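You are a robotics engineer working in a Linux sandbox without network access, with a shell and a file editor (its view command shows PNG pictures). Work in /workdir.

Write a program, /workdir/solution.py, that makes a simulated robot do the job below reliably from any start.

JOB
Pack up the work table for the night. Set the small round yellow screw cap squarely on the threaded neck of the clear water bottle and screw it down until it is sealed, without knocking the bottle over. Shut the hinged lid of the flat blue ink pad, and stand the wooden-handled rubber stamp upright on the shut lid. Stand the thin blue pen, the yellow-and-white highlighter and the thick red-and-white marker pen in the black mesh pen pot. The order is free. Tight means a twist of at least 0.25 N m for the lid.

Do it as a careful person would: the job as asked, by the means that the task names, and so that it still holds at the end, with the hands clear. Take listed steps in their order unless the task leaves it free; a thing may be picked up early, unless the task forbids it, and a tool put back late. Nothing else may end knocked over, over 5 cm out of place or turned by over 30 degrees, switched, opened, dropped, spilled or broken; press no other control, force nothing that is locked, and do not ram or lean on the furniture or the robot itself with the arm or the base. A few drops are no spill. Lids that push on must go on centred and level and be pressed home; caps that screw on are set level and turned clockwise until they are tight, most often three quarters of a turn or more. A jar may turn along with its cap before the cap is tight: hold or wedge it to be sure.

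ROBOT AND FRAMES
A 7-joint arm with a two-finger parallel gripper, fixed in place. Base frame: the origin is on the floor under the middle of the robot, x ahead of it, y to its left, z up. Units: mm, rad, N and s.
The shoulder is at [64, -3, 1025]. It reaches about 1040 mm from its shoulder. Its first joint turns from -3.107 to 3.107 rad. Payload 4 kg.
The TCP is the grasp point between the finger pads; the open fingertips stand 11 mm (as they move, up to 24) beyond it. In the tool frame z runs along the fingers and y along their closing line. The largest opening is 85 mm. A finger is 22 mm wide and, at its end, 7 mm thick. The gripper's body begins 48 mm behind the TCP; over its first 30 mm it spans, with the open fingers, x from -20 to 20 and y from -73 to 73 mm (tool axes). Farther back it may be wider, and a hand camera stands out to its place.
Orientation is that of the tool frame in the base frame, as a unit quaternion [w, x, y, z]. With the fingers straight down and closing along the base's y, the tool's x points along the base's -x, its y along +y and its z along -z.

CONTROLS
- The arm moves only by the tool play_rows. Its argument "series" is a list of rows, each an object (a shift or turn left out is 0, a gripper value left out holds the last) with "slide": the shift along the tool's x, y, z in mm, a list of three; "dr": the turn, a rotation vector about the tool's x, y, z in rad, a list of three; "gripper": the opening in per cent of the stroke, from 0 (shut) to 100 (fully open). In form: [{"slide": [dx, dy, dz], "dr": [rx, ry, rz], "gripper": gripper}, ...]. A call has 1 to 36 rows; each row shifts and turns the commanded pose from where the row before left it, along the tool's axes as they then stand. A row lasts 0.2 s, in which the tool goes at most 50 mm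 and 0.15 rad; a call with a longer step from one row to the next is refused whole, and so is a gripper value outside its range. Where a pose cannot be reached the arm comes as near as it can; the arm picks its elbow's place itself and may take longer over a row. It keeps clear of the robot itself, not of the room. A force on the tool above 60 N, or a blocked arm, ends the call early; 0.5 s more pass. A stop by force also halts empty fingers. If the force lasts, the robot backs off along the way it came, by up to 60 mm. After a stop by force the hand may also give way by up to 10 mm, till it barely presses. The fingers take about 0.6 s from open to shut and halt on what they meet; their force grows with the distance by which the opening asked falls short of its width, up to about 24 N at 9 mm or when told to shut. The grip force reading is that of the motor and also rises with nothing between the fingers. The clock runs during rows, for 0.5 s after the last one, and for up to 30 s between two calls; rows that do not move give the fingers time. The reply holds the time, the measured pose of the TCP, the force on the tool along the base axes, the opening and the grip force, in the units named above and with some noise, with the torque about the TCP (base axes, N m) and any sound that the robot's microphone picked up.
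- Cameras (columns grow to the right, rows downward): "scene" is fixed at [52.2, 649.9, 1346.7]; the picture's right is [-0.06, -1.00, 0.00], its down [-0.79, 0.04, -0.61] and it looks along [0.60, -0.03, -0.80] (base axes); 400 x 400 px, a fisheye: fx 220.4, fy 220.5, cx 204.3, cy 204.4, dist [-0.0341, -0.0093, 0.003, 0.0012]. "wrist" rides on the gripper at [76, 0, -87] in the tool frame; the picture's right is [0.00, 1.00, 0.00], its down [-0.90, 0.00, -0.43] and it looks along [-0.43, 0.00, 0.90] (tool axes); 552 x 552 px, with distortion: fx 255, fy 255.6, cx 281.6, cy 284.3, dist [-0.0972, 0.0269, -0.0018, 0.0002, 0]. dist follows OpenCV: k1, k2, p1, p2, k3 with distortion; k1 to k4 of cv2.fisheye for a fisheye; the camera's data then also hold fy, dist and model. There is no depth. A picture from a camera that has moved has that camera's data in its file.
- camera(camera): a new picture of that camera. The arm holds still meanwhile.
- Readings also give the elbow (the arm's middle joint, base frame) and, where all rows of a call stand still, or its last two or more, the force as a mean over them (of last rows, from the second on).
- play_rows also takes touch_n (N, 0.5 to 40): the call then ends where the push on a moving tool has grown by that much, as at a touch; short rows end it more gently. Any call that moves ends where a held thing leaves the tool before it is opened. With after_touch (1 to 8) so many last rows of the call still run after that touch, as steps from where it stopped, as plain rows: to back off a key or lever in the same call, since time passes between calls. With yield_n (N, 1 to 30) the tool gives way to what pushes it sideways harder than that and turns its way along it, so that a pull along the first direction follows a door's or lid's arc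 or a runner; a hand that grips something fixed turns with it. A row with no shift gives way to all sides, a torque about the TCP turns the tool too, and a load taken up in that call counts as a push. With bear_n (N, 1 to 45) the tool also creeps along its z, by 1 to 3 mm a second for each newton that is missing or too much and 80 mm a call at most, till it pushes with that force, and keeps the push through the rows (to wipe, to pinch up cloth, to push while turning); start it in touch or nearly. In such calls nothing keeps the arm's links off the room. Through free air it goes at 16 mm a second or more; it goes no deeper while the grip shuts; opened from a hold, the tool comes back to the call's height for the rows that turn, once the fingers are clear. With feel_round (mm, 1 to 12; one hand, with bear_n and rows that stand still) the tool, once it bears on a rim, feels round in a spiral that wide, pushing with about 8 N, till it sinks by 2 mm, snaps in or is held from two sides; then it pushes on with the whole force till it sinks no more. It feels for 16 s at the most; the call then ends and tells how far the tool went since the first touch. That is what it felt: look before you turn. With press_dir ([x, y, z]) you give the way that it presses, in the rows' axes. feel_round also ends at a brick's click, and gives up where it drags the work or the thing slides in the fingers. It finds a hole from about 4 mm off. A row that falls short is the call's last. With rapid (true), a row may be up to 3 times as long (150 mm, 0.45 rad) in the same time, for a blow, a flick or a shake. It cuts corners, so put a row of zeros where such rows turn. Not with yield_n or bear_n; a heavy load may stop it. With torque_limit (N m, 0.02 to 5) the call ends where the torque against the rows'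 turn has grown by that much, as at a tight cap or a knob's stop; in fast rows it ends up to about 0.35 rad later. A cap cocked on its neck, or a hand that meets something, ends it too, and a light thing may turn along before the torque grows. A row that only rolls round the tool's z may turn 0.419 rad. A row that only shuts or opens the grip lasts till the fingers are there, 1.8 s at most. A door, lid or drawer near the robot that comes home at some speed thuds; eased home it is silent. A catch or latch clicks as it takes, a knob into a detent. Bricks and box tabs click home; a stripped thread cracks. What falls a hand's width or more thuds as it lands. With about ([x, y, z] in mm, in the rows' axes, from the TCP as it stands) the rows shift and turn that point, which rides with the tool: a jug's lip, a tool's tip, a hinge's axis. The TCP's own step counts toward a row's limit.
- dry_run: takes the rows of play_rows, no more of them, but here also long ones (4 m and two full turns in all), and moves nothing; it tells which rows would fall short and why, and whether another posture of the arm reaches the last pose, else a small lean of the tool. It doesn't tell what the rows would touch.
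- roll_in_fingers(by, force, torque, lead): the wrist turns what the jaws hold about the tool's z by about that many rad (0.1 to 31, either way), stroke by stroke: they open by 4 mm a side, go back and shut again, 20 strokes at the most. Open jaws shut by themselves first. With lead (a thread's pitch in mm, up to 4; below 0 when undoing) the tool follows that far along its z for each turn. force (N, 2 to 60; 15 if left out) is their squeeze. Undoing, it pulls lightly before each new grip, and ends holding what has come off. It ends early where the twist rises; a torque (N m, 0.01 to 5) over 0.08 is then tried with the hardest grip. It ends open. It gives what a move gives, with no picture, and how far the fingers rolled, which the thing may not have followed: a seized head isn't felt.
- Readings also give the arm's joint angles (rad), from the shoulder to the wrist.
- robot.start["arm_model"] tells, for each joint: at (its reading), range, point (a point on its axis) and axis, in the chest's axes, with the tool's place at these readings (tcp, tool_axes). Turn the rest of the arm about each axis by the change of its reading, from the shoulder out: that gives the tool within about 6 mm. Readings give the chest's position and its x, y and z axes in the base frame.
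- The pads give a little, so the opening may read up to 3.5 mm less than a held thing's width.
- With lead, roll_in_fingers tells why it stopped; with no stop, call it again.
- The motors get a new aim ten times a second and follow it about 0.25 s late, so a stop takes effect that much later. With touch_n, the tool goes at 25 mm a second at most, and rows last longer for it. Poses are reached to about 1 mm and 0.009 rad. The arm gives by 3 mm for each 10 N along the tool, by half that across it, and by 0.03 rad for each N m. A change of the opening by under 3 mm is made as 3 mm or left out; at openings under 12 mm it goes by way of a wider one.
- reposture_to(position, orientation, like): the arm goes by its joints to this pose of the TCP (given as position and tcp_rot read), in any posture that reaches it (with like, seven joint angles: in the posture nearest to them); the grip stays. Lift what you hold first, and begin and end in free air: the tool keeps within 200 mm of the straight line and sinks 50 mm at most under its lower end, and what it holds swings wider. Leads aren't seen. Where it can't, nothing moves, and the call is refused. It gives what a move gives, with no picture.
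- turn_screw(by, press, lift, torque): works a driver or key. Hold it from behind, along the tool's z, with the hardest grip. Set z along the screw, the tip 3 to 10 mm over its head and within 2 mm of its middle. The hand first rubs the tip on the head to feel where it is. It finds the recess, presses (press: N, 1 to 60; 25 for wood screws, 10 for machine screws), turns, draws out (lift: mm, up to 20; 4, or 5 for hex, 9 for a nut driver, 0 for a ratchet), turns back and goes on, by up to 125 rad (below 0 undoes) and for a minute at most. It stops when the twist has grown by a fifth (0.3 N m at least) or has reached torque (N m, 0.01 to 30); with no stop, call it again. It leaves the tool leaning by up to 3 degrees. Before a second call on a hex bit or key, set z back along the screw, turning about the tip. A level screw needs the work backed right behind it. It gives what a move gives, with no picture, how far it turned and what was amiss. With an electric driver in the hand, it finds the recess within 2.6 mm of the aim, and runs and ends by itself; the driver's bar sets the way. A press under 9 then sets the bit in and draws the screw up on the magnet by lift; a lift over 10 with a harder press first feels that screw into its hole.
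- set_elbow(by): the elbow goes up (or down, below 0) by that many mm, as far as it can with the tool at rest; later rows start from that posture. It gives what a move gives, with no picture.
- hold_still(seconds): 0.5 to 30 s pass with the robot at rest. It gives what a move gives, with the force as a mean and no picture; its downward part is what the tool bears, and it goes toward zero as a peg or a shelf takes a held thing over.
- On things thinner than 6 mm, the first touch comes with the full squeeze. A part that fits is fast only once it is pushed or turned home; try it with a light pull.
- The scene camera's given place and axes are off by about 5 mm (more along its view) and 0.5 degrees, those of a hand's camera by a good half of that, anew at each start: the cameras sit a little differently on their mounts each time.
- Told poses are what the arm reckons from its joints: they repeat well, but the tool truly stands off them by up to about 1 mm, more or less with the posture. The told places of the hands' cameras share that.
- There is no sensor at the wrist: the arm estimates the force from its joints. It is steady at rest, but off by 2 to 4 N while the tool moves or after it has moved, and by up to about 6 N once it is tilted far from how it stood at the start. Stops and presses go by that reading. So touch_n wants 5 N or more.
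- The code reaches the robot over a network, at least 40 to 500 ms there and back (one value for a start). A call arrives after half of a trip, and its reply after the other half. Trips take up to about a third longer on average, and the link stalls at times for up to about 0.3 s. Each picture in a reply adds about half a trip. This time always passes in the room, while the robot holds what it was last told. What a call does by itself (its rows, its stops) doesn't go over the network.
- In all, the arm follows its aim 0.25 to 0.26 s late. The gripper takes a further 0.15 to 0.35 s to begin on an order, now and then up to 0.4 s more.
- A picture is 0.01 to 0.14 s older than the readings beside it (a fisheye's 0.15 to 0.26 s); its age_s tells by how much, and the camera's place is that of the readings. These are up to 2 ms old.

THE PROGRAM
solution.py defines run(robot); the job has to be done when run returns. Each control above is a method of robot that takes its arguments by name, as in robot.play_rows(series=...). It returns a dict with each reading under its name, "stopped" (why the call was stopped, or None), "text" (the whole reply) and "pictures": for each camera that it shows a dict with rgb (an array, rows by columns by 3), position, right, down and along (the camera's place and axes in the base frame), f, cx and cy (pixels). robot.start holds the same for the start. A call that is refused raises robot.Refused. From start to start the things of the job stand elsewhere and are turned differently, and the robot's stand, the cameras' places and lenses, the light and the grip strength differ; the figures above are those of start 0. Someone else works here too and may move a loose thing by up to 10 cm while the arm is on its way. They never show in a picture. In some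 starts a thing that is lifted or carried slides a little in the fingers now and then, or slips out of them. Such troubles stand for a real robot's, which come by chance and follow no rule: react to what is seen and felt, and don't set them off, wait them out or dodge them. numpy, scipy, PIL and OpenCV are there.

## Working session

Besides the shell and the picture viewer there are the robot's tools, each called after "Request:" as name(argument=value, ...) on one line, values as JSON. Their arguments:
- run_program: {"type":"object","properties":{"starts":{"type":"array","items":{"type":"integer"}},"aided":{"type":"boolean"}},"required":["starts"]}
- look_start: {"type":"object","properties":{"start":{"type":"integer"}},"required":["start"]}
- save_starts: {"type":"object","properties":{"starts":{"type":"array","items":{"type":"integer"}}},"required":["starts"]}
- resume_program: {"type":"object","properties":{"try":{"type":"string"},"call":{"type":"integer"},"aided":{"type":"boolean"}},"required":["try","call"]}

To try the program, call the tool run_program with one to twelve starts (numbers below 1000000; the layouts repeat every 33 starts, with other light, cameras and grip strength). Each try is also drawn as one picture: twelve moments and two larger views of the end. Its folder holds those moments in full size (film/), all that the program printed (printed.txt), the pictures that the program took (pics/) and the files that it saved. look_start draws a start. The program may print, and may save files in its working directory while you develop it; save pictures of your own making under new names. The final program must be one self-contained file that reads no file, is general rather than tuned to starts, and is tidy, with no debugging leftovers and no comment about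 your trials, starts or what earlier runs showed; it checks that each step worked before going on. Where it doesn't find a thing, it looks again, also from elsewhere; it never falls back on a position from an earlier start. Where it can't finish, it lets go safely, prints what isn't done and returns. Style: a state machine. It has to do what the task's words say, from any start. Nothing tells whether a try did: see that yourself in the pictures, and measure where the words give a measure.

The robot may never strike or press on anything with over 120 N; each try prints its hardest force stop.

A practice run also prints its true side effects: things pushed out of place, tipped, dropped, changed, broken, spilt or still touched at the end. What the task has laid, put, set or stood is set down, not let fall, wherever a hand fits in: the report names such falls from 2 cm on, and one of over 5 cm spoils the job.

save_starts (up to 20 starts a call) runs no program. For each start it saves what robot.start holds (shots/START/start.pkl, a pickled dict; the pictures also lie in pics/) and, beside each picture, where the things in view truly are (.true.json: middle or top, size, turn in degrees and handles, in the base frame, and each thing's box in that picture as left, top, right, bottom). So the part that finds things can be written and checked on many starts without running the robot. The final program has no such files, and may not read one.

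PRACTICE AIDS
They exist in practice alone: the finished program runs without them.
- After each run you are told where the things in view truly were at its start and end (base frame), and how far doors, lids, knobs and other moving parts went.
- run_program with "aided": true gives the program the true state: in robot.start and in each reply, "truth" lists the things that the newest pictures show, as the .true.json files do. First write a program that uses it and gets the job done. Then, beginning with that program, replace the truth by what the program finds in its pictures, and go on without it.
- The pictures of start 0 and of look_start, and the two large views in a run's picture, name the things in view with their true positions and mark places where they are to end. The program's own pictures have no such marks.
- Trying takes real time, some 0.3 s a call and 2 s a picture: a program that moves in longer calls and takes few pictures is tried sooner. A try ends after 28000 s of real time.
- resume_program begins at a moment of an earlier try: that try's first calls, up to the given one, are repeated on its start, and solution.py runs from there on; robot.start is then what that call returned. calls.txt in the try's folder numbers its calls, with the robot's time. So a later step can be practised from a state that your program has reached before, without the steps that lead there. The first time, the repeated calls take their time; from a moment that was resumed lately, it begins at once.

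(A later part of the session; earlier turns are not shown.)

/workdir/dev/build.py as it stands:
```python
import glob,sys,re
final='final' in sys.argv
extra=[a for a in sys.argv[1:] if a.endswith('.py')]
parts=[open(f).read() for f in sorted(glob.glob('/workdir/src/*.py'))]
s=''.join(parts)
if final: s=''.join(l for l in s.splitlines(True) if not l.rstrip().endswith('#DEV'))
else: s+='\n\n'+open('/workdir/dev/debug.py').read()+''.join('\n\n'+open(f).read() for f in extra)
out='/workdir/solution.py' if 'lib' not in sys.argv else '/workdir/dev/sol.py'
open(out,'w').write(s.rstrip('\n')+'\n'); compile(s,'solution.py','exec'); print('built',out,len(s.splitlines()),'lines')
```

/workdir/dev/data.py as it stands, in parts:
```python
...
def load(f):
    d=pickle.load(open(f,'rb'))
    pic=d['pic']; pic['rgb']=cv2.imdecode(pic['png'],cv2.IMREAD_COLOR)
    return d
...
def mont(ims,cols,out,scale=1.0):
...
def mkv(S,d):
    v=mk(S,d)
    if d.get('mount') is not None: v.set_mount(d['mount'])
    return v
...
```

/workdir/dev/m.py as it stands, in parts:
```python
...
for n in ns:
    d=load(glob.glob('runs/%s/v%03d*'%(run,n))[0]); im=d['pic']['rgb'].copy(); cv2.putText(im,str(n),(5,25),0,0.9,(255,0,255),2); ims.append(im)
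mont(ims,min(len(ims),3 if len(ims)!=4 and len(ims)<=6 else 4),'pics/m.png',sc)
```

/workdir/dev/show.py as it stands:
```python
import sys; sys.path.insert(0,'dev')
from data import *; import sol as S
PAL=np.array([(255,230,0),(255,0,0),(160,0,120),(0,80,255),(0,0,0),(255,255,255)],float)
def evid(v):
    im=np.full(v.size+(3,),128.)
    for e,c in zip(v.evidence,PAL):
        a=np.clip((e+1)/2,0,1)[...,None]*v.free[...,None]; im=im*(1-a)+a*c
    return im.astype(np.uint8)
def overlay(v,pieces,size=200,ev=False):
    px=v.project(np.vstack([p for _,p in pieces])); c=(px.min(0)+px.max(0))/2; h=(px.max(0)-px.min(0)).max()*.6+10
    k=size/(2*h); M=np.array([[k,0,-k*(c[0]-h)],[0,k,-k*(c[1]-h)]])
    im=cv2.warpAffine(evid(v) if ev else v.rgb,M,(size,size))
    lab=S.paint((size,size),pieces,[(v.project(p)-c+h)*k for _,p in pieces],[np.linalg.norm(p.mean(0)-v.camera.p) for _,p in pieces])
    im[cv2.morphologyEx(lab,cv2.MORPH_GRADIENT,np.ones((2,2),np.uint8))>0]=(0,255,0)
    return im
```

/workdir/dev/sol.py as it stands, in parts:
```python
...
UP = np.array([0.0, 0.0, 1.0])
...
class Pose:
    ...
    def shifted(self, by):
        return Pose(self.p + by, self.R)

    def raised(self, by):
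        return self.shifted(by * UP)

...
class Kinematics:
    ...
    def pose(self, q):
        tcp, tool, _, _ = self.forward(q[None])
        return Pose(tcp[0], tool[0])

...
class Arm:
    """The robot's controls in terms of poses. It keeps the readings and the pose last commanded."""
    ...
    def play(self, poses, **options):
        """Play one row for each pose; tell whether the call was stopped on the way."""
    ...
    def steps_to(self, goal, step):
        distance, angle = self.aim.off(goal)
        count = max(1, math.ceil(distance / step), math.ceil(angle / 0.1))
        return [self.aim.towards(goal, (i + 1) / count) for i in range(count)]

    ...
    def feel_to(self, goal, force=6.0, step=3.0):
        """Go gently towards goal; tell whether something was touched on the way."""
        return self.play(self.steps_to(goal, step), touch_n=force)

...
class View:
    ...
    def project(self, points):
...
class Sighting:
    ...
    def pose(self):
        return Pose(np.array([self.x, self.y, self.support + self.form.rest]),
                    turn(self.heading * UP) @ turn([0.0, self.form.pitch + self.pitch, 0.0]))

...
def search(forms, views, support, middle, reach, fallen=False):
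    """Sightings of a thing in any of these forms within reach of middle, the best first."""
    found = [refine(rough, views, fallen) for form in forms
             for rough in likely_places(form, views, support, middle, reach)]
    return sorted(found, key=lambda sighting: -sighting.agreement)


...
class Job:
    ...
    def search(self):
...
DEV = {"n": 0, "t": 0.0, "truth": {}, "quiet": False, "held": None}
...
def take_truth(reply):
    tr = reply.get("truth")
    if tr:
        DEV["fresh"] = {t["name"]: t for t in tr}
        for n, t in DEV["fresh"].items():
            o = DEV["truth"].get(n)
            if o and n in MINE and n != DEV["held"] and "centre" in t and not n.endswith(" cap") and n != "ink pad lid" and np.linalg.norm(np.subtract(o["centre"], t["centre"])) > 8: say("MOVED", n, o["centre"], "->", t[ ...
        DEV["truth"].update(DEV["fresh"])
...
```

View /workdir/pics/m.png

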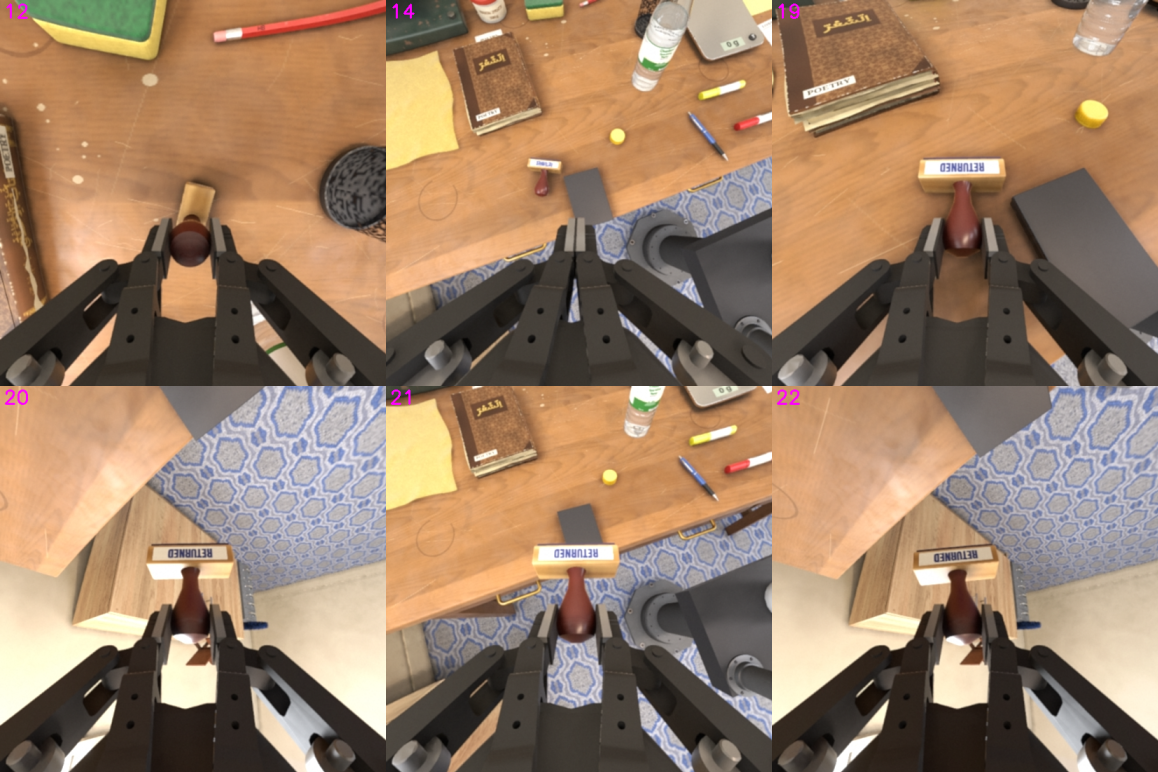

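```bash
cd /workdir && for s in 2 3 9; do echo "--- $s"; grep -v "\] go\|== choose\|== finish\|palm " runs/041_start$s/log.txt | cut -c1-160 | grep -B9 -A7 TROUBLE | grep -v "cap set True" ; done; grep "cap set" runs/041_start3/log.txt | cut -c1-150;  grep "cap set" runs/041_start9/log.txt | cut -c1-150 | sed -n '1,3p;18,22p'
```

```text
--- 2
[217] held HIGHLIGHTER 0.33 bias [-0.33,2.18,-0.02] change [-2.24,0.95,-0.01] px 1.1 true [1.51,0.98,1.37] v30
[217] confirm pen pot 0.82 0.56 1.92 0.00 v30
[232] find POT 0.58/0.00 [785.9,287.9]    err -2.1,-1.1 v32 
[232] in pot {'marker pen': 949, 'highlighter': 1014, 'thin pen': 0} 36
[232] == pick thin pen
[242] find THIN_PEN 0.83/0.00 [674.5,120.5] 118   err -1.5,1.5,0.6 tilt 0 v33 
[244] MOVED pen [676.0, 119.0, 785.0] -> [720.0, 93.0, 785.0] -62.00 -61.00 0
[244] MOVED pen [720.0, 93.0, 785.0] -> [728.0, 88.0, 785.0] -61.00 -61.00 0
[244] confirm thin pen 1.00 -0.00 6.97 0.01 v34
[244] TROUBLE the thin pen has moved
[244] == recover thin pen
[246] == pick thin pen
[247] find THIN_PEN 0.80/0.00 [730.3,89.1] 119   err -1.7,3.1,0.6 tilt 0 v35 
[250] find THIN_PEN 0.85/0.00 [730.7,88.5] 119   err -1.3,2.5,0.6 tilt 0 v36 
[252] confirm thin pen 1.00 0.85 0.74 0.00 v37
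[256] came down True -0.15 [-0.3,-1.4,3.2]
[261] grip 12.20 [-1.33,-1.8,1.67]
--- 3
[205] came down True -0.21 [-1.5,0.1,-1.]
[208] grip 15.50 [-0.99,0.55,-0.89]
[208] held HIGHLIGHTER 0.92 bias [-0.01,0.83,-0.01] change [0.,0.,0.] px 0.8 true [-0.82,-0.39,0.29] v27
[211] == stand_pen highlighter
[219] held HIGHLIGHTER 0.64 bias [-0.01,0.83,-0.01] change [-1.1,0.14,0.02] px 2.2 true [0.43,-0.48,0.12] v28
[219] find POT 0.67/0.00 [745.8,86.]    err 1.8,-0.0 v28 
[222] held HIGHLIGHTER 0.55 bias [-0.01,0.83,-0.01] change [-2.59,0.34,-0.02] px 1.6 true [0.21,-0.64,-0.16] v29
[222] spot [17.4,-6.3,0.] [0.45,-0.77,-0.45] 20
[229] lowered True [0.2,-0.5,26.3] [0.7,2.6,1.8]
[229] TROUBLE it did not touch down where it should
[229] == recover highlighter
[234] == stand_pen highlighter
[238] held HIGHLIGHTER 0.88 bias [-0.01,0.83,-0.01] change [-0.78,-1.03,0.03] px 0.7 true [0.07,0.05,1.3] v30
[238] find POT 0.68/0.00 [745.4,85.7]    err 1.4,-0.3 v30 
[240] held HIGHLIGHTER 0.59 bias [-0.01,0.83,-0.01] change [-2.09,-0.07,-0.01] px 1.0 true [1.73,-0.19,0.24] v31
[240] spot [-17.4,-6.3,0.] [0.69,-0.58,-0.42] 21
[251] lowered True [1.01,-1.18,-4.96] [1.2,1.1,0.8]
--
[501] TROUBLE the cap does not sit on the neck
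[501] == recover cap
[505] == set_cap cap
[513] held CAP 0.96 bias [-0.91,0.06,0.05] change [-0.62,0.61,-0.03] px 0.5 true [0.35,-0.37,-0.03] v50
[513] find BOTTLE 0.55/0.00 [591.1,36.]    err -0.9,0.0 v50 
[516] held CAP 0.96 bias [-0.91,0.06,0.05] change [-0.88,0.81,-0.03] px 0.7 true [0.27,0.02,-0.03] v51
[521] held CAP 0.92 bias [-0.91,0.06,0.05] change [0.28,0.97,-0.05] px 1.5 true [-0.1,0.12,0.27] v52
[527] held CAP 0.87 bias [-0.91,0.06,0.05] change [0.56,-0.03,-0.02] px 0.8 true [0.21,-0.31,0.27] v53
--- 9
[240] held HIGHLIGHTER 0.45 bias [0.16,1.32,0.01] change [-2.7,2.04,0.01] px 0.9 true [2.32,-0.46,-0.48] v31
[240] confirm pen pot 0.73 0.71 1.42 0.00 v31
[256] find POT 0.60/0.00 [611.8,141.2]    err 0.8,-0.8 v33 
[256] in pot {'marker pen': 789, 'highlighter': 984, 'thin pen': 0} 39
[256] == pick thin pen
[263] find THIN_PEN 0.84/0.00 [454.4,219.2] 277   err -0.6,-1.8,0.1 tilt 0 v34 
[265] MOVED pen [455.0, 221.0, 785.0] -> [396.0, 177.0, 786.0] 97.00 104.00 73
[266] MOVED pen [396.0, 177.0, 786.0] -> [383.0, 170.0, 785.0] 104.00 105.00 179
[266] confirm thin pen 1.00 -0.01 0.06 0.00 v35
[266] TROUBLE the thin pen has moved
[266] == recover thin pen
[268] == pick thin pen
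[270] find THIN_PEN 0.81/0.13 [384.7,167.9] 285   err 1.7,-2.1,0.1 tilt 179 v36 
[273] find THIN_PEN 0.84/0.00 [384.5,168.5] 285   err 1.5,-1.5,0.1 tilt 179 v37 
[275] confirm thin pen 1.00 0.84 0.42 0.00 v38
[280] came down True 0.15 [1.5,0.5,0.9]
[282] grip 9.10 [1.66,0.29,0.]
--
[521] TROUBLE the cap does not sit on the neck
[521] == recover cap
[524] == set_cap cap
[535] held CAP 0.94 bias [-0.64,-0.18,-0.03] change [-0.01,-0.25,0.03] px 0.5 true [-0.14,0.38,-1.23] v52
[535] find BOTTLE 0.50/0.00 [400.2,32.5]    err 0.2,-0.5 v52 
[538] held CAP 0.94 bias [-0.64,-0.18,-0.03] change [0.21,-0.44,0.01] px 0.2 true [0.07,0.13,-0.63] v53
[543] held CAP 0.91 bias [-0.64,-0.18,-0.03] change [-0.28,-0.05,-0.05] px 0.9 true [-0.51,-0.17,-0.43] v54
[549] held CAP 0.84 bias [-0.64,-0.18,-0.03] change [-1.19,-0.06,0.04] px 2.0 true [0.13,-0.23,-1.13] v55
[383] cap set True [0.75,0.14,5.5] [-1.2,-0.4,-2.5] rel 288 bottle [592.0, 36.0] yaw 111 tilt 0 cap [592.0, 37.0, 999.0] tilt 0 []
[391] cap set True [1.65,-1.66,5.9] [0.8,-0.6,0.6] rel 288 bottle [592.0, 36.0] yaw 111 tilt 0 cap [593.0, 35.0, 1000.0] tilt 0 []
[399] cap set True [1.05,1.54,6.] [0.7,0.2,-0.9] rel 288 bottle [592.0, 36.0] yaw 111 tilt 0 cap [593.0, 38.0, 1000.0] tilt 0 []
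[405] cap set True [0.15,1.54,5.9] [-2.7,0.6,-0.6] rel 288 bottle [592.0, 36.0] yaw 111 tilt 0 cap [592.0, 38.0, 1000.0] tilt 0 []
[413] cap set True [-1.05,0.94,5.9] [-1.,0.,-2.] rel 288 bottle [592.0, 36.0] yaw 111 tilt 0 cap [591.0, 38.0, 1000.0] tilt 0 []
[421] cap set True [-0.45,-0.86,5.8] [-0.6,-1.6,-0.5] rel 288 bottle [592.0, 36.0] yaw 111 tilt 0 cap [591.0, 36.0, 999.0] tilt 0 []
[428] cap set True [0.35,-1.16,5.6] [0.1,-0.2,-0.3] rel 288 bottle [592.0, 36.0] yaw 111 tilt 0 cap [592.0, 35.0, 999.0] tilt 0 []
[435] cap set True [1.95,-1.66,6.] [-2.2,-0.1,-0.1] rel 288 bottle [592.0, 36.0] yaw 111 tilt 0 cap [594.0, 35.0, 1000.0] tilt 0 []
[442] cap set True [2.85,0.34,6.] [0.,1.8,0.7] rel 289 bottle [592.0, 36.0] yaw 111 tilt 0 cap [595.0, 37.0, 1000.0] tilt 0 []
[449] cap set True [1.85,2.04,6.] [-1.2,1.2,0.6] rel 289 bottle [592.0, 36.0] yaw 111 tilt 0 cap [594.0, 39.0, 1000.0] tilt 1 []
[454] cap set True [1.05,2.74,5.9] [-1.8,1.7,-0.4] rel 289 bottle [592.0, 36.0] yaw 111 tilt 0 cap [593.0, 39.0, 1000.0] tilt 0 []
[462] cap set True [-0.55,2.74,5.9] [0.9,0.9,-2.] rel 288 bottle [592.0, 36.0] yaw 111 tilt 0 cap [591.0, 39.0, 1000.0] tilt 0 []
[469] cap set True [-2.45,1.84,6.] [0.,1.2,0.] rel 288 bottle [592.0, 36.0] yaw 111 tilt 0 cap [589.0, 38.0, 1000.0] tilt 0 []
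[477] cap set True [-2.75,-0.46,5.8] [-0.6,1.9,-1.1] rel 288 bottle [592.0, 36.0] yaw 111 tilt 0 cap [589.0, 36.0, 1000.0] tilt 0 []
[485] cap set True [-2.45,-1.56,5.9] [-0.7,0.7,-0.8] rel 288 bottle [592.0, 36.0] yaw 111 tilt 0 cap [589.0, 35.0, 999.0] tilt 1 []
[491] cap set True [-0.65,-3.06,5.7] [0.,0.6,-0.4] rel 289 bottle [592.0, 36.0] yaw 111 tilt 0 cap [591.0, 34.0, 1000.0] tilt 0 []
[500] cap set True [1.55,-3.26,5.8] [-0.2,0.9,-0.7] rel 289 bottle [592.0, 36.0] yaw 111 tilt 0 cap [593.0, 34.0, 1000.0] tilt 0 []
[534] cap set True [0.3,0.97,-0.7] [-0.1,0.5,1.4] rel 309 bottle [592.0, 38.0] yaw 111 tilt 0 cap [592.0, 38.0, 993.0] tilt 0 []
[399] cap set True [0.78,-0.06,5.7] [0.4,-0.3,0.4] rel 282 bottle [400.0, 33.0] yaw -43 tilt 0 cap [401.0, 33.0, 1000.0] tilt 0 []
[407] cap set True [1.48,-0.66,6.1] [0.,-0.3,0.4] rel 282 bottle [400.0, 33.0] yaw -43 tilt 0 cap [402.0, 32.0, 1000.0] tilt 0 []
[415] cap set True [1.28,0.44,5.9] [-0.6,-0.8,0.7] rel 282 bottle [400.0, 33.0] yaw -43 tilt 0 cap [402.0, 33.0, 999.0] tilt 0 []
[558] cap set True [-0.02,0.11,-1.4] [2.2,0.6,1.1] rel 294 bottle [400.0, 32.0] yaw -44 tilt 0 cap [401.0, 33.0, 993.0] tilt 0 []
```

```bash
cd /workdir; for f in runs/0[2-4]*/log.txt; do n=$(grep -c "cap set" $f); [ $n -gt 0 ] && echo "$f $n: $(grep 'cap set' $f | head -3 | cut -c1-135 | sed 's/cap set True//; s/\] \[[^]]*\] rel/] rel/')"; done; grep -h pinpoint runs/041*/log.txt | cut -c1-150
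```

```text
runs/021_start1/log.txt 1: [99]  [0.19,0.17,5.8] rel 349 bottle [455.0, 8.0] yaw 70 tilt 0 cap [454.0, 8.0, 999.0] tilt 0 []
runs/021_start12/log.txt 1: [103]  [-0.69,-0.68,-0.9] rel 143 bottle [784.0, 201.0] yaw -150 tilt 0 cap [784.0, 201.0, 993.0] tilt 0 []
runs/021_start31/log.txt 1: [117]  [-0.29,0.19,6.] rel 85 bottle [794.0, 243.0] yaw -92 tilt 0 cap [796.0, 244.0, 1000.0] tilt 0 []
runs/024_start1/log.txt 1: [101]  [0.26,0.58,-0.4] rel 329 bottle [455.0, 9.0] yaw 70 tilt 0 cap [455.0, 9.0, 993.0] tilt 0 []
runs/024_start12/log.txt 1: [105]  [-0.53,-0.55,-1.1] rel 143 bottle [784.0, 200.0] yaw -150 tilt 0 cap [783.0, 200.0, 993.0] tilt 0 []
runs/024_start31/log.txt 2: [122]  [0.23,0.27,6.1] rel 85 bottle [794.0, 243.0] yaw -92 tilt 0 cap [796.0, 243.0, 1000.0] tilt 0 []
[134]  [-1.27,-0.83,-0.3] rel 84 bottle [794.0, 242.0] yaw -92 tilt 0 cap [794.0, 242.0, 993.0] tilt 0 []
runs/034_start1/log.txt 1: [99]  [-0.27,-0.1,-0.5] rel 349 bottle [454.0, 8.0] yaw 70 tilt 0 cap [454.0, 8.0, 993.0] tilt 0 []
runs/034_start12/log.txt 1: [102]  [-0.57,-0.77,-1.] rel 142 bottle [784.0, 201.0] yaw -149 tilt 1 cap [783.0, 200.0, 993.0] tilt 1 []
runs/034_start31/log.txt 2: [119]  [-0.01,-0.15,6.1] rel 85 bottle [794.0, 243.0] yaw -92 tilt 0 cap [795.0, 243.0, 999.0] tilt 0 []
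[129]  [-1.81,-0.55,-0.4] rel 85 bottle [793.0, 243.0] yaw -92 tilt 0 cap [794.0, 243.0, 993.0] tilt 0 []
runs/037_start0/log.txt 4: [118]  [-0.11,0.32,5.7] rel 274 bottle [493.0, 371.0] yaw -116 tilt 0 cap [493.0, 371.0, 999.0] tilt 0 []
[124]  [0.29,-1.48,6.1] rel 275 bottle [493.0, 371.0] yaw -116 tilt 0 cap [494.0, 369.0, 1000.0] tilt 0 []
[130]  [0.99,-0.68,5.9] rel 274 bottle [493.0, 371.0] yaw -116 tilt 0 cap [494.0, 370.0, 999.0] tilt 0 []
runs/037_start12/log.txt 1: [124]  [0.05,-0.35,-1.5] rel 142 bottle [784.0, 201.0] yaw -149 tilt 1 cap [785.0, 201.0, 993.0] tilt 1 []
runs/037_start26/log.txt 1: [126]  [0.08,-0.4,-0.7] rel 24 bottle [646.0, 97.0] yaw -8 tilt 0 cap [646.0, 97.0, 993.0] tilt 0 []
runs/037_start5/log.txt 1: [131]  [-0.23,0.18,-0.5] rel 158 bottle [561.0, 221.0] yaw 163 tilt 0 cap [561.0, 221.0, 993.0] tilt 0 []
runs/041_start2/log.txt 1: [356]  [0.31,-0.7,-0.8] rel 283 bottle [575.0, 91.0] yaw 136 tilt 1 cap [575.0, 91.0, 993.0] tilt 1 []
runs/041_start3/log.txt 18: [383]  [0.75,0.14,5.5] rel 288 bottle [592.0, 36.0] yaw 111 tilt 0 cap [592.0, 37.0, 999.0] tilt 0 []
[391]  [1.65,-1.66,5.9] rel 288 bottle [592.0, 36.0] yaw 111 tilt 0 cap [593.0, 35.0, 1000.0] tilt 0 []
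[399]  [1.05,1.54,6.] rel 288 bottle [592.0, 36.0] yaw 111 tilt 0 cap [593.0, 38.0, 1000.0] tilt 0 []
runs/041_start4/log.txt 1: [532]  [-0.37,-0.32,-1.3] rel 164 bottle [576.0, 181.0] yaw -98 tilt 0 cap [576.0, 181.0, 993.0] tilt 0 []
runs/041_start6/log.txt 1: [358]  [-1.23,-0.62,-7.] rel 259 bottle [460.0, 219.0] yaw 136 tilt 0 cap [461.0, 219.0, 993.0] tilt 0 []
runs/041_start8/log.txt 1: [401]  [0.14,-0.23,-0.7] rel 164 bottle [610.0, -13.0] yaw 115 tilt 0 cap [610.0, -13.0, 993.0] tilt 0 []
runs/041_start9/log.txt 18: [399]  [0.78,-0.06,5.7] rel 282 bottle [400.0, 33.0] yaw -43 tilt 0 cap [401.0, 33.0, 1000.0] tilt 0 []
[407]  [1.48,-0.66,6.1] rel 282 bottle [400.0, 33.0] yaw -43 tilt 0 cap [402.0, 32.0, 1000.0] tilt 0 []
[415]  [1.28,0.44,5.9] rel 282 bottle [400.0, 33.0] yaw -43 tilt 0 cap [402.0, 33.0, 999.0] tilt 0 []
[348] pinpoint [573.6,91.2,0.5,1.9] 0.24 [0.59, 0.58, 0.7] [575.0, 91.0, 886.0] axis [-0.01,0.,-1.]
[387] pinpoint [574.7,92.1,0.3,1.8] 0.31 [0.95, 0.97, 0.98] [576.0, 92.0, 886.0] axis [-0.,-0.,-1.]
[375] pinpoint [591.8,36.7,0.9,1.] 0.18 [0.54, 0.59, 0.69] [592.0, 36.0, 886.0] axis [0.,-0.,-1.]
[527] pinpoint [592.,36.7,0.9,1.] 0.19 [0.53, 0.57, 0.7] [592.0, 36.0, 886.0] axis [0.,0.,-1.]
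[567] pinpoint [592.,38.8,0.8,0.9] 0.35 [0.93, 0.85, 0.98] [592.0, 38.0, 886.0] axis [0.,-0.,-1.]
[524] pinpoint [576.1,181.3,-0.2,0.7] 0.15 [0.5, 0.59, 0.67] [576.0, 181.0, 886.0] axis [0.,0.,-1.]
[568] pinpoint [576.5,181.4,-0.2,0.8] 0.17 [0.94, 0.94, 0.95] [576.0, 181.0, 886.0] axis [0.,0.,-1.]
[348] pinpoint [461.4,219.,-0.4,1.5] 0.15 [0.48, 0.6, 0.62] [461.0, 219.0, 886.0] axis [-0.,-0.,-1.]
[393] pinpoint [460.8,219.6,-0.6,1.3] 0.11 [0.9, 0.94, 0.95] [460.0, 220.0, 886.0] axis [0.,0.,-1.]
[394] pinpoint [610.5,-13.7,0.7,1.2] 0.23 [0.51, 0.58, 0.68] [611.0, -13.0, 886.0] axis [0.,0.,-1.]
[438] pinpoint [609.5,-13.4,1.,1.1] 0.19 [0.96, 0.97, 0.94] [610.0, -13.0, 886.0] axis [0.,-0.,-1.]
[390] pinpoint [400.8,32.8,0.6,0.6] 0.24 [0.49, 0.55, 0.63] [400.0, 33.0, 886.0] axis [0.,-0.,-1.]
[549] pinpoint [400.9,32.6,0.7,0.5] 0.27 [0.48, 0.54, 0.63] [400.0, 33.0, 886.0] axis [-0.,-0.01,-1.]
[594] pinpoint [401.1,32.7,0.5,0.7] 0.16 [0.93, 0.95, 0.95] [400.0, 33.0, 886.0] axis [-0.,0.,-1.]
```

```bash
cd /workdir && awk '$0 ~ /^ *2[0-9][0-9]/' runs/041_start3/calls.txt | cut -c1-140 | sed -n 1,22p; head -3 runs/041_start3/calls.txt | cut -c1-200; awk '$0 ~ /^ *(20|21|22)[0-9]/' runs/041_start9/calls.txt | cut -c1-100 | sed -n 1,30p; cat dev/e12.py | head -30
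```

```text
200 391.1 s camera
201 392.5 s play_rows
202 393.4 s play_rows
203 394.3 s play_rows
204 395.4 s play_rows
205 396.2 s play_rows
206 398.6 s play_rows
207 398.8 s camera
208 399.0 s camera
209 400.4 s play_rows
210 401.3 s play_rows
211 402.2 s play_rows
212 404.7 s play_rows
213 404.9 s camera
214 405.2 s camera
215 406.6 s play_rows
216 407.5 s play_rows
217 408.4 s play_rows
218 409.3 s play_rows
219 410.2 s play_rows
220 412.7 s play_rows
221 412.9 s camera
1 7.4 s reposture_to
2 7.6 s camera
3 11.3 s reposture_to
200 399.1 s camera
201 399.5 s camera
202 401.1 s play_rows
203 402.0 s play_rows
204 403.0 s play_rows
205 404.0 s play_rows
206 404.9 s play_rows
207 407.4 s play_rows
208 407.6 s camera
209 408.0 s camera
210 409.5 s play_rows
211 410.5 s play_rows
212 411.5 s play_rows
213 412.4 s play_rows
214 414.7 s play_rows
215 415.0 s camera
216 415.4 s camera
217 416.9 s play_rows
218 417.9 s play_rows
219 418.8 s play_rows
220 419.8 s play_rows
221 420.8 s play_rows
222 423.2 s play_rows
223 423.5 s camera
224 423.9 s camera
225 425.4 s play_rows
226 426.3 s play_rows
227 427.3 s play_rows
228 428.3 s play_rows
229 429.2 s play_rows
def run(robot):
    job = Job(robot); scene = job.scene
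    job.survey(); job.task = CAP
    scene.look_round(scene.place(CAP), 250.0)
    scene.known[CAP] = replace(scene.known[CAP], form=OPEN_CAP)
    try:
        for i in range(2):
            state = job.pick
            while state != job.choose:
                say("==", state.__name__); state = state()
            scene.look_round(scene.place(CAP), 250.0)
            say("cap now", DEV["truth"]["lid"]["centre"], DEV["truth"]["lid"]["tilt"], scene.known[CAP].pose.p)
    except Trouble as t:
        print("trouble", t)
```

```bash
cd /workdir && sed -n 178,194p runs/041_start3/calls.txt; sed -n 186,200p runs/041_start9/calls.txt
```

```text
178 364.5 s hold_still
179 364.7 s camera
180 368.8 s play_rows
181 370.0 s hold_still
182 370.2 s camera
183 374.2 s play_rows
184 375.4 s hold_still
185 375.6 s camera
186 376.9 s play_rows
187 378.1 s play_rows
188 379.0 s play_rows
189 379.9 s play_rows
190 382.6 s play_rows
191 382.7 s camera
192 383.0 s camera
193 384.4 s play_rows
194 385.4 s play_rows
186 379.0 s hold_still
187 379.2 s camera
188 383.4 s play_rows
189 384.7 s hold_still
190 385.0 s camera
191 389.2 s play_rows
192 390.4 s hold_still
193 390.7 s camera
194 392.1 s play_rows
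195 393.4 s play_rows
196 394.4 s play_rows
197 395.5 s play_rows
198 396.5 s play_rows
199 398.9 s play_rows
200 399.1 s camera
```

```bash
cd /workdir && cat > dev/e13.py <<'E'
def run(robot):
    arm = Arm(robot); arm.opening = 0.0
    seated = arm.pose.raised(-25.0)
    def truth():
        take_truth(robot.camera(camera="scene")); b = DEV["truth"].get("water bottle"); return b["centre"][:2], b["tilt"]
    targets = [(0,0),(0.5,0),(-0.5,0),(0,0.5),(0,-0.5),(1,0),(-1,0),(0,1),(0,-1),(.6,.6),(-.6,.6),(.6,-.6),(-.6,-.6),(0,0)]
    bias = np.zeros(3)
    for t in targets:
        want = seated.shifted(np.array([*t, 0.0])); errs = []
        for i in range(4):
            arm.play([want.shifted(11.0 * UP - bias)] * 2)
            arm.play(arm.steps_to(want.shifted(7.3 * UP - bias), 1.2))
            e = arm.pose.p - want.p; errs.append(e.round(2).tolist()); e[2] = 0
            if np.linalg.norm(e) < 0.2: break
            bias = bias + e
        aim = arm.aim
        stopped = arm.feel_to(aim.raised(-4.8), step=1.2)
        print(t, errs, "end", (arm.pose.p - seated.p).round(2), stopped, arm.force, "IN" if arm.pose.p[2] - seated.p[2] < 4.3 else "rim", truth())
        arm.play(arm.steps_to(aim.raised(3.7), 3.0))
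E
python3 dev/build.py dev/e13.py
```

```text
built /workdir/solution.py 1941 lines
```

Request:
resume_program(try="041_start3", call=186, aided=true)

```text
start 3: the program ran to its end; ended at 538 s after 132 calls; force stops 0; side effects: water/cap is still touched; picture: runs/042_start3/film.png
truly, at the start (base frame, mm): water bottle middle [592.0, 36.0, 886.0], turned 111.0 degrees; ink pad lid middle [505.0, 182.0, 822.0], turned to 110.0 degrees (shut 0.0, open 180.0); rubber stamp middle [678.0, 232.0, 817.0], turned 46.0 degrees; ink pad middle [456.0, 203.0, 786.0], turned -113.0 degrees; pen middle [444.0, 29.0, 785.0], turned -95.0 degrees; pen pot middle [744.0, 86.0, 829.0], turned 54.0 degrees; highlighter middle [591.0, -97.0, 788.0], turned 0.0 degrees; marker pen middle [491.0, -151.0, 789.0], turned 0.0 degrees; lid middle [560.0, 200.0, 786.0], turned -90.0 degrees; marker pen cap middle [492.0, -98.0, 789.0], turned 0.0 degrees
truly, at the end (base frame, mm): water bottle middle [592.0, 36.0, 886.0], turned 111.0 degrees; ink pad lid middle [456.0, 203.0, 794.0], turned to -0.0 degrees (shut 0.0, open 180.0); rubber stamp middle [457.0, 203.0, 833.0], turned 66.0 degrees; ink pad middle [456.0, 203.0, 786.0], turned -113.0 degrees; pen middle [734.0, 80.0, 843.0], turned -16.0 degrees; pen pot middle [740.0, 84.0, 829.0], turned 55.0 degrees; highlighter middle [730.0, 99.0, 850.0], turned -17.0 degrees; marker pen middle [746.0, 100.0, 844.0], turned 55.0 degrees; lid middle [591.0, 36.0, 1006.0], turned 40.0 degrees; marker pen cap middle [749.0, 101.0, 896.0], turned 55.0 degrees; highlighter cap middle [727.0, 83.0, 806.0], turned -17.0 degrees; kitchen scale tare button middle [694.0, -225.0, 799.0], slid to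 -0.0 (shut 0.0, open 2.0); kitchen scale middle [780.0, -170.0, 789.0], turned -90.0 degrees; middle table drawer middle [598.0, -25.0, 657.0], slid to 0.0 (shut 0.0, open 330.0); spray bottle middle [980.0, -100.0, 915.0], turned -70.0 degrees; pencil middle [965.0, 60.0, 784.0], turned -81.0 degrees
truly, parts that move: ink pad lid turns from 0 (shut) to 180 (open) degrees: 110 at the start, -0 to 110 on the way, -0 at the end; poetry book cover turns from 0 (shut) to 180 (open) degrees: -0 at the start, -0 to -0 on the way, -0 at the end; middle table drawer slides from 0 (shut) to 330 (open) mm: 0 at the start, 0 to 0 on the way, 0 at the end; left table drawer slides from 0 (shut) to 330 (open) mm: 0 at the start, 0 to 0 on the way, 0 at the end; kitchen scale tare button slides from 0 (shut) to 2 (open) mm: -0 at the start, -0 to -0 on the way, -0 at the end; desk fan vanes turns from 0 (shut) to 180 (open) degrees: -0 at the start, -0 to -0 on the way, -0 at the end
(0, 0) [[0.6, 0.5, 7.8], [-0.4, 0.1, 7.4], [-0.3, 0.1, 8.1], [0.3, 0.2, 8.0]] end [0.3 0.2 3.2] False [-1.   2.6  1.4] IN ([592.0, 36.0], 0)
(0.5, 0) [[0.6, -0.5, 8.0], [-0.2, 0.3, 8.3], [-0.2, 0.1, 8.3], [-0.4, 0.1, 8.6]] end [0.8 0.1 3.3] False [-1.7  0.2 -0.6] IN ([592.0, 36.0], 0)
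(-0.5, 0) [[0.3, -0.8, 8.4], [-0.3, 0.4, 8.4], [0.6, 0.6, 7.9], [-0.4, -1.3, 8.1]] end [-0.8 -0.9  6.2] True [-1.3 -0.8  0.1] rim ([592.0, 36.0], 0)
(0, 0.5) [[-0.2, 0.4, 7.1], [-0.2, 0.1, 7.3], [0.3, 0.5, 7.7], [-0.1, -0.9, 7.2]] end [ 0.  -0.2  2.3] False [-1.   0.7 -0.4] IN ([592.0, 36.0], 0)
(0, -0.5) [[-0.3, 0.5, 7.7], [-0.3, -0.4, 7.4], [0.9, 0.1, 7.5], [0.0, 0.0, 7.4]] end [ 0.2 -0.5  3.4] False [-0.6  0.1 -1.6] IN ([592.0, 36.0], 0)
(1, 0) [[-0.3, 0.0, 7.4], [-0.4, -0.2, 7.6], [0.0, 0.2, 7.6]] end [1.3 0.3 3.1] False [ 0.4  0.7 -1.5] IN ([592.0, 36.0], 0)
(-1, 0) [[0.3, 0.1, 7.9], [0.0, 0.2, 8.2]] end [-0.6  0.4  5.9] False [0.1 0.8 3. ] rim ([592.0, 36.0], 0)
(0, 1) [[-0.3, 0.4, 7.9], [0.0, -0.4, 7.8], [0.4, 0.7, 8.6], [0.0, -0.5, 8.4]] end [0.2 0.6 5.7] False [0.6 0.7 0.8] rim ([592.0, 36.0], 0)
(0, -1) [[-0.4, 0.2, 8.2], [-0.1, 0.1, 8.3]] end [ 0.6 -1.1  5.8] False [-1.7  1.1  1.8] rim ([592.0, 36.0], 0)
(0.6, 0.6) [[0.0, -0.6, 8.1], [0.0, 0.4, 8.8], [0.2, -0.4, 9.0], [-0.3, 0.6, 8.7]] end [0.9 1.  3.9] False [-1.3 -1.4  0.1] IN ([592.0, 36.0], 0)
(-0.6, 0.6) [[0.1, -0.4, 8.8], [0.2, -0.3, 8.7], [0.0, 0.2, 8.9]] end [-0.4  0.8  6. ] False [-0.6 -0.3  1. ] rim ([592.0, 36.0], 0)
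(0.6, -0.6) [[-0.1, 0.6, 8.7], [0.0, -0.1, 8.6]] end [ 1.  -0.7  4.3] False [-1.4  1.1 -1.7] IN ([592.0, 36.0], 0)
(-0.6, -0.6) [[0.1, 0.1, 9.0]] end [-0.1 -0.5  5.9] False [-0.5  0.2  1.9] rim ([592.0, 36.0], 0)
(0, 0) [[0.5, -0.4, 9.0], [-0.2, 0.3, 9.4], [-0.3, 0.3, 9.5], [0.1, -0.7, 9.3]] end [ 0.5 -0.7  4.7] False [ 0.7  1.1 -2.1] rim ([592.0, 36.0], 0)
```

```bash
cd /workdir && cat > dev/m2.py <<'E'
import sys; sys.path.insert(0,'dev')
from show import *
run=sys.argv[1]; name=sys.argv[2]; half=float(sys.argv[3]); ns=[int(a) for a in sys.argv[4:]]
ims=[]
for n in ns:
    d=load(glob.glob('runs/%s/v%03d*'%(run,n))[0]); v=mkv(S,d); c=np.array(d['truth'][name]['centre'])
    px=v.project(c); h=half*255/np.linalg.norm(c-v.camera.p); size=280; k=size/(2*h)
    im=cv2.warpAffine(v.rgb,np.array([[k,0,-k*(px[0]-h)],[0,k,-k*(px[1]-h)]]),(size,size),flags=cv2.INTER_CUBIC); cv2.putText(im,str(n),(5,20),0,0.6,(255,0,255),2); ims.append(im)
mont(ims,4,'pics/m.png')
E
python3 dev/m2.py 041_start4 "rubber stamp" 65 10 15 16 18 83 84 85 86 94 95 106 107; python3 - <<'E'
import sys; sys.path.insert(0,'/workdir/dev')
from data import *
for n in (10,15,83): print(load(glob.glob('/workdir/runs/041_start4/v%03d*'%n)[0])['truth']['rubber stamp'])
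E
```

```text
{'name': 'rubber stamp', 'centre': [693.0, 265.0, 817.0], 'size': [66.0, 30.0, 75.0], 'yaw': -14.0, 'tilt': 0, 'foot_top_z': [780.0, 855.0]}
{'name': 'rubber stamp', 'centre': [423.0, 478.0, 794.0], 'size': [66.0, 30.0, 75.0], 'yaw': 64.0, 'tilt': 88, 'foot_top_z': [778.0, 810.0]}
{'name': 'rubber stamp', 'centre': [350.0, 482.0, 804.0], 'size': [66.0, 30.0, 75.0], 'yaw': 149.0, 'tilt': 112, 'foot_top_z': [759.0, 849.0]}
```

View /workdir/pics/m.png

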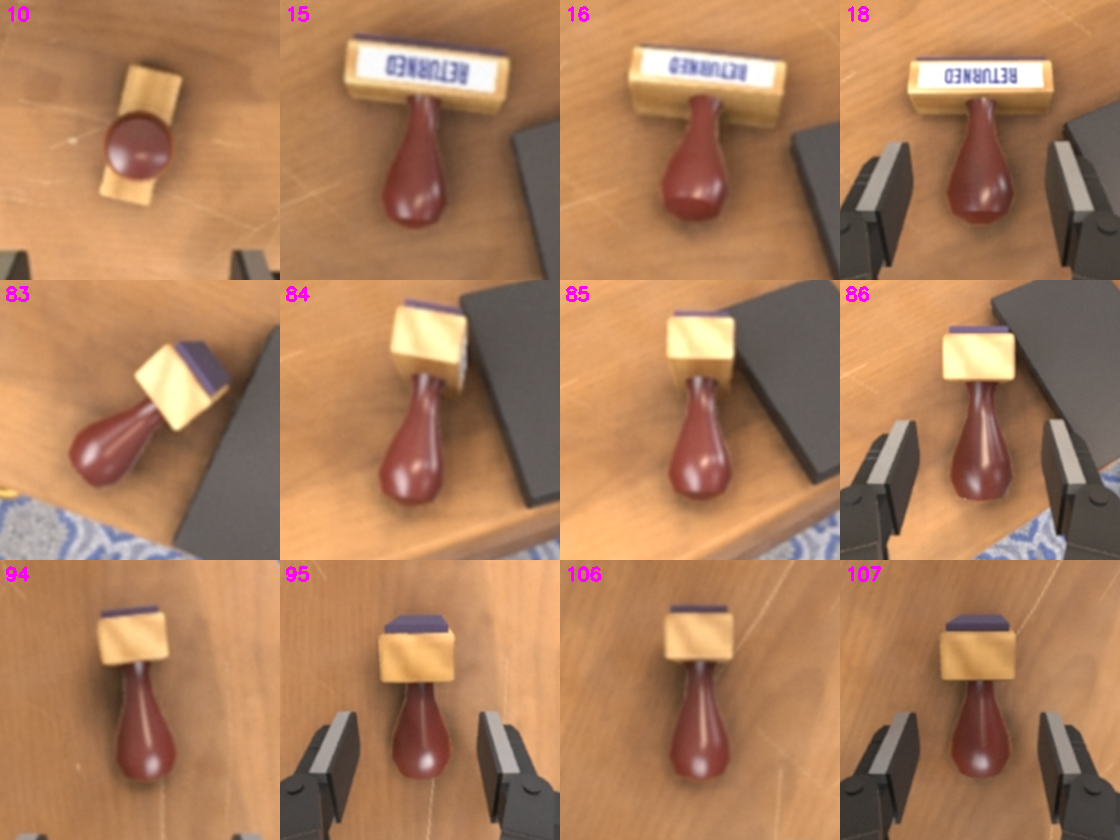

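```bash
cd /workdir && grep -v "\] go\|== choose\|== finish\|palm " runs/041_start6/log.txt | cut -c1-160 | sed -n '/== pick cap/,/== review/p'; echo; for s in 2 3 6 8 9; do grep -h "held" runs/041_start$s/log.txt | awk -v s=$s '{print s, $0}' | python3 -c "
import sys,re,numpy as np
for l in sys.stdin:
    m=re.search(r'change \[(.*?)\] px (\S+) true \[(.*?)\]',l)
    if m:
        c=eval('['+m[1]+']'); t=eval('['+m[3]+']')
        if np.linalg.norm(t)>4.5 or np.hypot(c[0],c[1])>4.5 or abs(c[2])>.15: print(l.strip()[:150])
"; done; grep -h "confirm pen pot\|confirm ink" runs/041*/log.txt | awk '{printf "%s %s %s %s | ", $4,$5,$6,$7}'
```

```text
[296] == pick cap
[303] find CAP 0.98/0.00 [559.7,250.1]    err -0.3,0.1,-0.1 tilt 0 v41 
[306] confirm cap 1.00 0.98 0.19 0.00 v42
[311] came down True -0.20 [-0.7,0.9,2.5]
[314] grip 31.70 [-0.36,1.68,0.46]
[325] grip 31.30 [-0.89,1.29,-0.82]
[325] held CAP 0.95 bias [-0.84,0.71,-0.03] change [0.,0.,0.] px 0.7 true [0.79,-0.23,-1.33] v43
[328] == set_cap cap
[333] held CAP 0.97 bias [-0.84,0.71,-0.03] change [-2.14,-1.67,0.09] px 5.5 true [-0.56,-0.2,-4.63] v44
[333] find BOTTLE 0.47/0.00 [460.2,219.]    err -0.8,0.0 v44 
[336] held CAP 0.98 bias [-0.84,0.71,-0.03] change [-1.61,-2.27,0.08] px 5.4 true [-0.,-0.52,-4.73] v45
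[342] held CAP 0.98 bias [-0.84,0.71,-0.03] change [-1.48,-5.64,0.08] px 9.8 true [0.33,0.02,-7.43] v46
[348] held CAP 0.97 bias [-0.84,0.71,-0.03] change [-3.2,-4.32,0.07] px 10.8 true [0.48,0.21,-7.63] v47
[348] pinpoint [461.4,219.,-0.4,1.5] 0.15 [0.48, 0.6, 0.62] [461.0, 219.0, 886.0] axis [-0.,-0.,-1.]
[358] cap set True [-1.23,-0.62,-7.] [-0.9,4.,0.1] rel 259 bottle [460.0, 219.0] yaw 136 tilt 0 cap [461.0, 219.0, 993.0] tilt 0 []
[358] == screw_cap cap
[371] stroke 3.80 [1.6,1.2,197.4] [-2.2,1.7,4.5] rel 45 bottle [461.0, 220.0] yaw 135 tilt 0 cap [461.0, 220.0, 991.0] tilt 0 []
[376] == tighten_cap cap
[379] find CAPPED_BOTTLE 0.90/0.00 [459.8,220.6]    err -0.2,0.6 v48 
[393] pinpoint [460.8,219.6,-0.6,1.3] 0.11 [0.9, 0.94, 0.95] [460.0, 220.0, 886.0] axis [0.,0.,-1.]
[424] find CAPPED_BOTTLE 0.94/0.00 [461.1,220.1]    err 1.1,-0.9 v52 
[424] twist 0.29 6 [460.3,221.,996.2] rel 350 bottle [460.0, 221.0] yaw 77 tilt 0 cap [460.0, 221.0, 990.0] tilt 0 []
[458] find CAPPED_BOTTLE 0.94/0.00 [460.8,222.]    err 1.8,-1.0 v53 
[458] twist 0.25 12 [460.1,222.9,996.2] rel 350 bottle [459.0, 223.0] yaw -35 tilt 0 cap [459.0, 223.0, 990.0] tilt 0 []
[490] find CAPPED_BOTTLE 0.94/0.00 [460.6,224.4]    err 1.6,-0.6 v54 
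[490] twist 0.29 18 [459.8,225.3,996.2] rel 350 bottle [459.0, 225.0] yaw -147 tilt 0 cap [459.0, 225.0, 990.0] tilt 0 []
[490] == review 

2 [156] held MARKER 0.59 bias [-1.62,3.1,-0.03] change [-1.93,3.04,0.01] px 2.3 true [4.74,-0.38,-1.85] v22
3 [301] held THIN_PEN 0.83 bias [-2.,3.73,-0.] change [-2.78,2.52,-0.02] px 1.4 true [3.72,0.06,-3.55] v39
3 [312] held THIN_PEN 0.55 bias [-2.,3.73,-0.] change [-2.07,4.34,-0.08] px 3.4 true [3.98,0.11,-2.65] v40
6 [266] held THIN_PEN 0.74 bias [-1.23,2.96,-0.07] change [-2.19,1.75,0.02] px 3.6 true [4.11,1.31,-3.72] v36
6 [268] held THIN_PEN 0.66 bias [-1.23,2.96,-0.07] change [-2.88,3.03,0.03] px 1.0 true [3.97,2.05,-4.6] v37
6 [280] held THIN_PEN 0.27 bias [-1.23,2.96,-0.07] change [6.43,0.42,-0.73] px 27.5 true [4.81,1.56,-5.02] v38
6 [333] held CAP 0.97 bias [-0.84,0.71,-0.03] change [-2.14,-1.67,0.09] px 5.5 true [-0.56,-0.2,-4.63] v44
6 [336] held CAP 0.98 bias [-0.84,0.71,-0.03] change [-1.61,-2.27,0.08] px 5.4 true [-0.,-0.52,-4.73] v45
6 [342] held CAP 0.98 bias [-0.84,0.71,-0.03] change [-1.48,-5.64,0.08] px 9.8 true [0.33,0.02,-7.43] v46
6 [348] held CAP 0.97 bias [-0.84,0.71,-0.03] change [-3.2,-4.32,0.07] px 10.8 true [0.48,0.21,-7.63] v47
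8 [231] held HIGHLIGHTER 0.87 bias [0.27,-0.16,0.01] change [-3.98,4.55,0.1] px 5.8 true [1.07,0.56,0.63] v28
8 [234] held HIGHLIGHTER 0.62 bias [0.27,-0.16,0.01] change [-4.87,5.95,0.1] px 0.8 true [2.38,-0.01,-0.84] v29
8 [245] held HIGHLIGHTER 0.48 bias [0.27,-0.16,0.01] change [-4.89,6.49,0.1] px 0.4 true [2.76,0.73,-0.79] v30
8 [303] held THIN_PEN 0.69 bias [-1.54,4.07,-0.04] change [-3.33,1.66,0.03] px 2.5 true [4.75,-1.56,-0.84] v37
8 [315] held THIN_PEN 0.03 bias [-1.54,4.07,-0.04] change [-15.8,13.,0.2] px 15.0 true [5.53,-0.07,-2.18] v38
pad 1.00 0.89 0.41 | pad 0.67 0.58 0.76 | pot 0.89 0.48 2.50 | pot 0.82 0.56 1.92 | pot 0.90 0.53 3.73 | pad 0.93 0.75 1.03 | pad 0.92 0.70 1.85 | pot 0.88 0.60 1.78 | pot 0.78 0.62 2.16 | pot 0.92 0.54 3.19 | pad 0.91 0.82 1.59 | pot 0.90 0.58 3.47 | pot 0.76 0.61 3.08 | pot 0.92 0.34 3.87 | pad 1.00 0.75 0.10 | pad 0.69 0.62 1.18 | pot 0.85 0.58 3.27 | pot 0.83 0.59 7.53 | pot 0.86 0.59 2.72 | pad 1.00 0.95 0.79 | pad 0.70 0.69 0.48 | pot 0.89 0.73 1.79 | pot 0.72 0.79 1.19 | pot 0.96 0.57 1.05 | pad 0.92 0.77 0.89 | pad 0.45 0.65 0.53 | pot 0.87 0.70 0.48 | pot 0.73 0.71 1.42 | pot 0.84 0.47 1.75 | 
```

```bash
cd /workdir && grep -h "held" runs/041_start6/log.txt | cut -c1-130 | sed 's/bias [^ ]* //' | head -16; python3 - <<'E'
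import sys; sys.path.insert(0,'/workdir/dev')
from data import *
ims=[]
for run,ns in (('041_start6',(43,44,46,47)),('041_start9',(48,49,50,51))):
  for n in ns:
    d=load(glob.glob('/workdir/runs/%s/v%03d*'%(run,n))[0]); im=cv2.resize(d['pic']['rgb'][240:400,200:360],None,fx=1.8,fy=1.8,interpolation=cv2.INTER_CUBIC); cv2.putText(im,str(n),(5,20),0,0.6,(255,0,255),2); ims.append(im)
mont(ims,4,'/workdir/pics/m.png')
E
```

```text
[91] held STAMP 0.91 change [0.,0.,0.] px 1.7 true [0.42,-0.64,-0.22] v12
[99] held STAMP 0.85 change [0.9,-1.51,0.14] px 4.3 true [0.55,0.83,-0.39] v13
[101] held STAMP 0.85 change [1.16,-2.49,0.15] px 4.9 true [0.16,0.33,-0.9] v14
[138] held MARKER 0.92 change [0.,0.,0.] px 2.3 true [2.25,-0.7,0.23] v19
[146] held MARKER 0.91 change [-1.97,-0.02,-0.01] px 3.3 true [3.07,1.65,1.07] v20
[149] held MARKER 0.84 change [-2.,1.14,-0.01] px 0.7 true [3.78,1.94,1.11] v21
[161] held MARKER 0.45 change [-2.22,3.23,-0.] px 1.4 true [3.63,1.42,1.68] v22
[194] held HIGHLIGHTER 0.91 change [0.,0.,0.] px 1.5 true [1.89,0.01,-0.62] v27
[204] held HIGHLIGHTER 0.90 change [-1.07,-1.62,0.03] px 3.6 true [2.05,1.51,2.47] v28
[207] held HIGHLIGHTER 0.80 change [-0.72,-1.13,0.03] px 0.9 true [2.84,1.39,2.32] v29
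[218] held HIGHLIGHTER 0.45 change [-2.08,2.4,0.01] px 1.9 true [1.85,1.7,2.61] v30
[255] held THIN_PEN 0.69 change [0.,0.,0.] px 2.0 true [3.44,-0.54,-0.14] v35
[266] held THIN_PEN 0.74 change [-2.19,1.75,0.02] px 3.6 true [4.11,1.31,-3.72] v36
[268] held THIN_PEN 0.66 change [-2.88,3.03,0.03] px 1.0 true [3.97,2.05,-4.6] v37
[280] held THIN_PEN 0.27 change [6.43,0.42,-0.73] px 27.5 true [4.81,1.56,-5.02] v38
[325] held CAP 0.95 change [0.,0.,0.] px 0.7 true [0.79,-0.23,-1.33] v43
```

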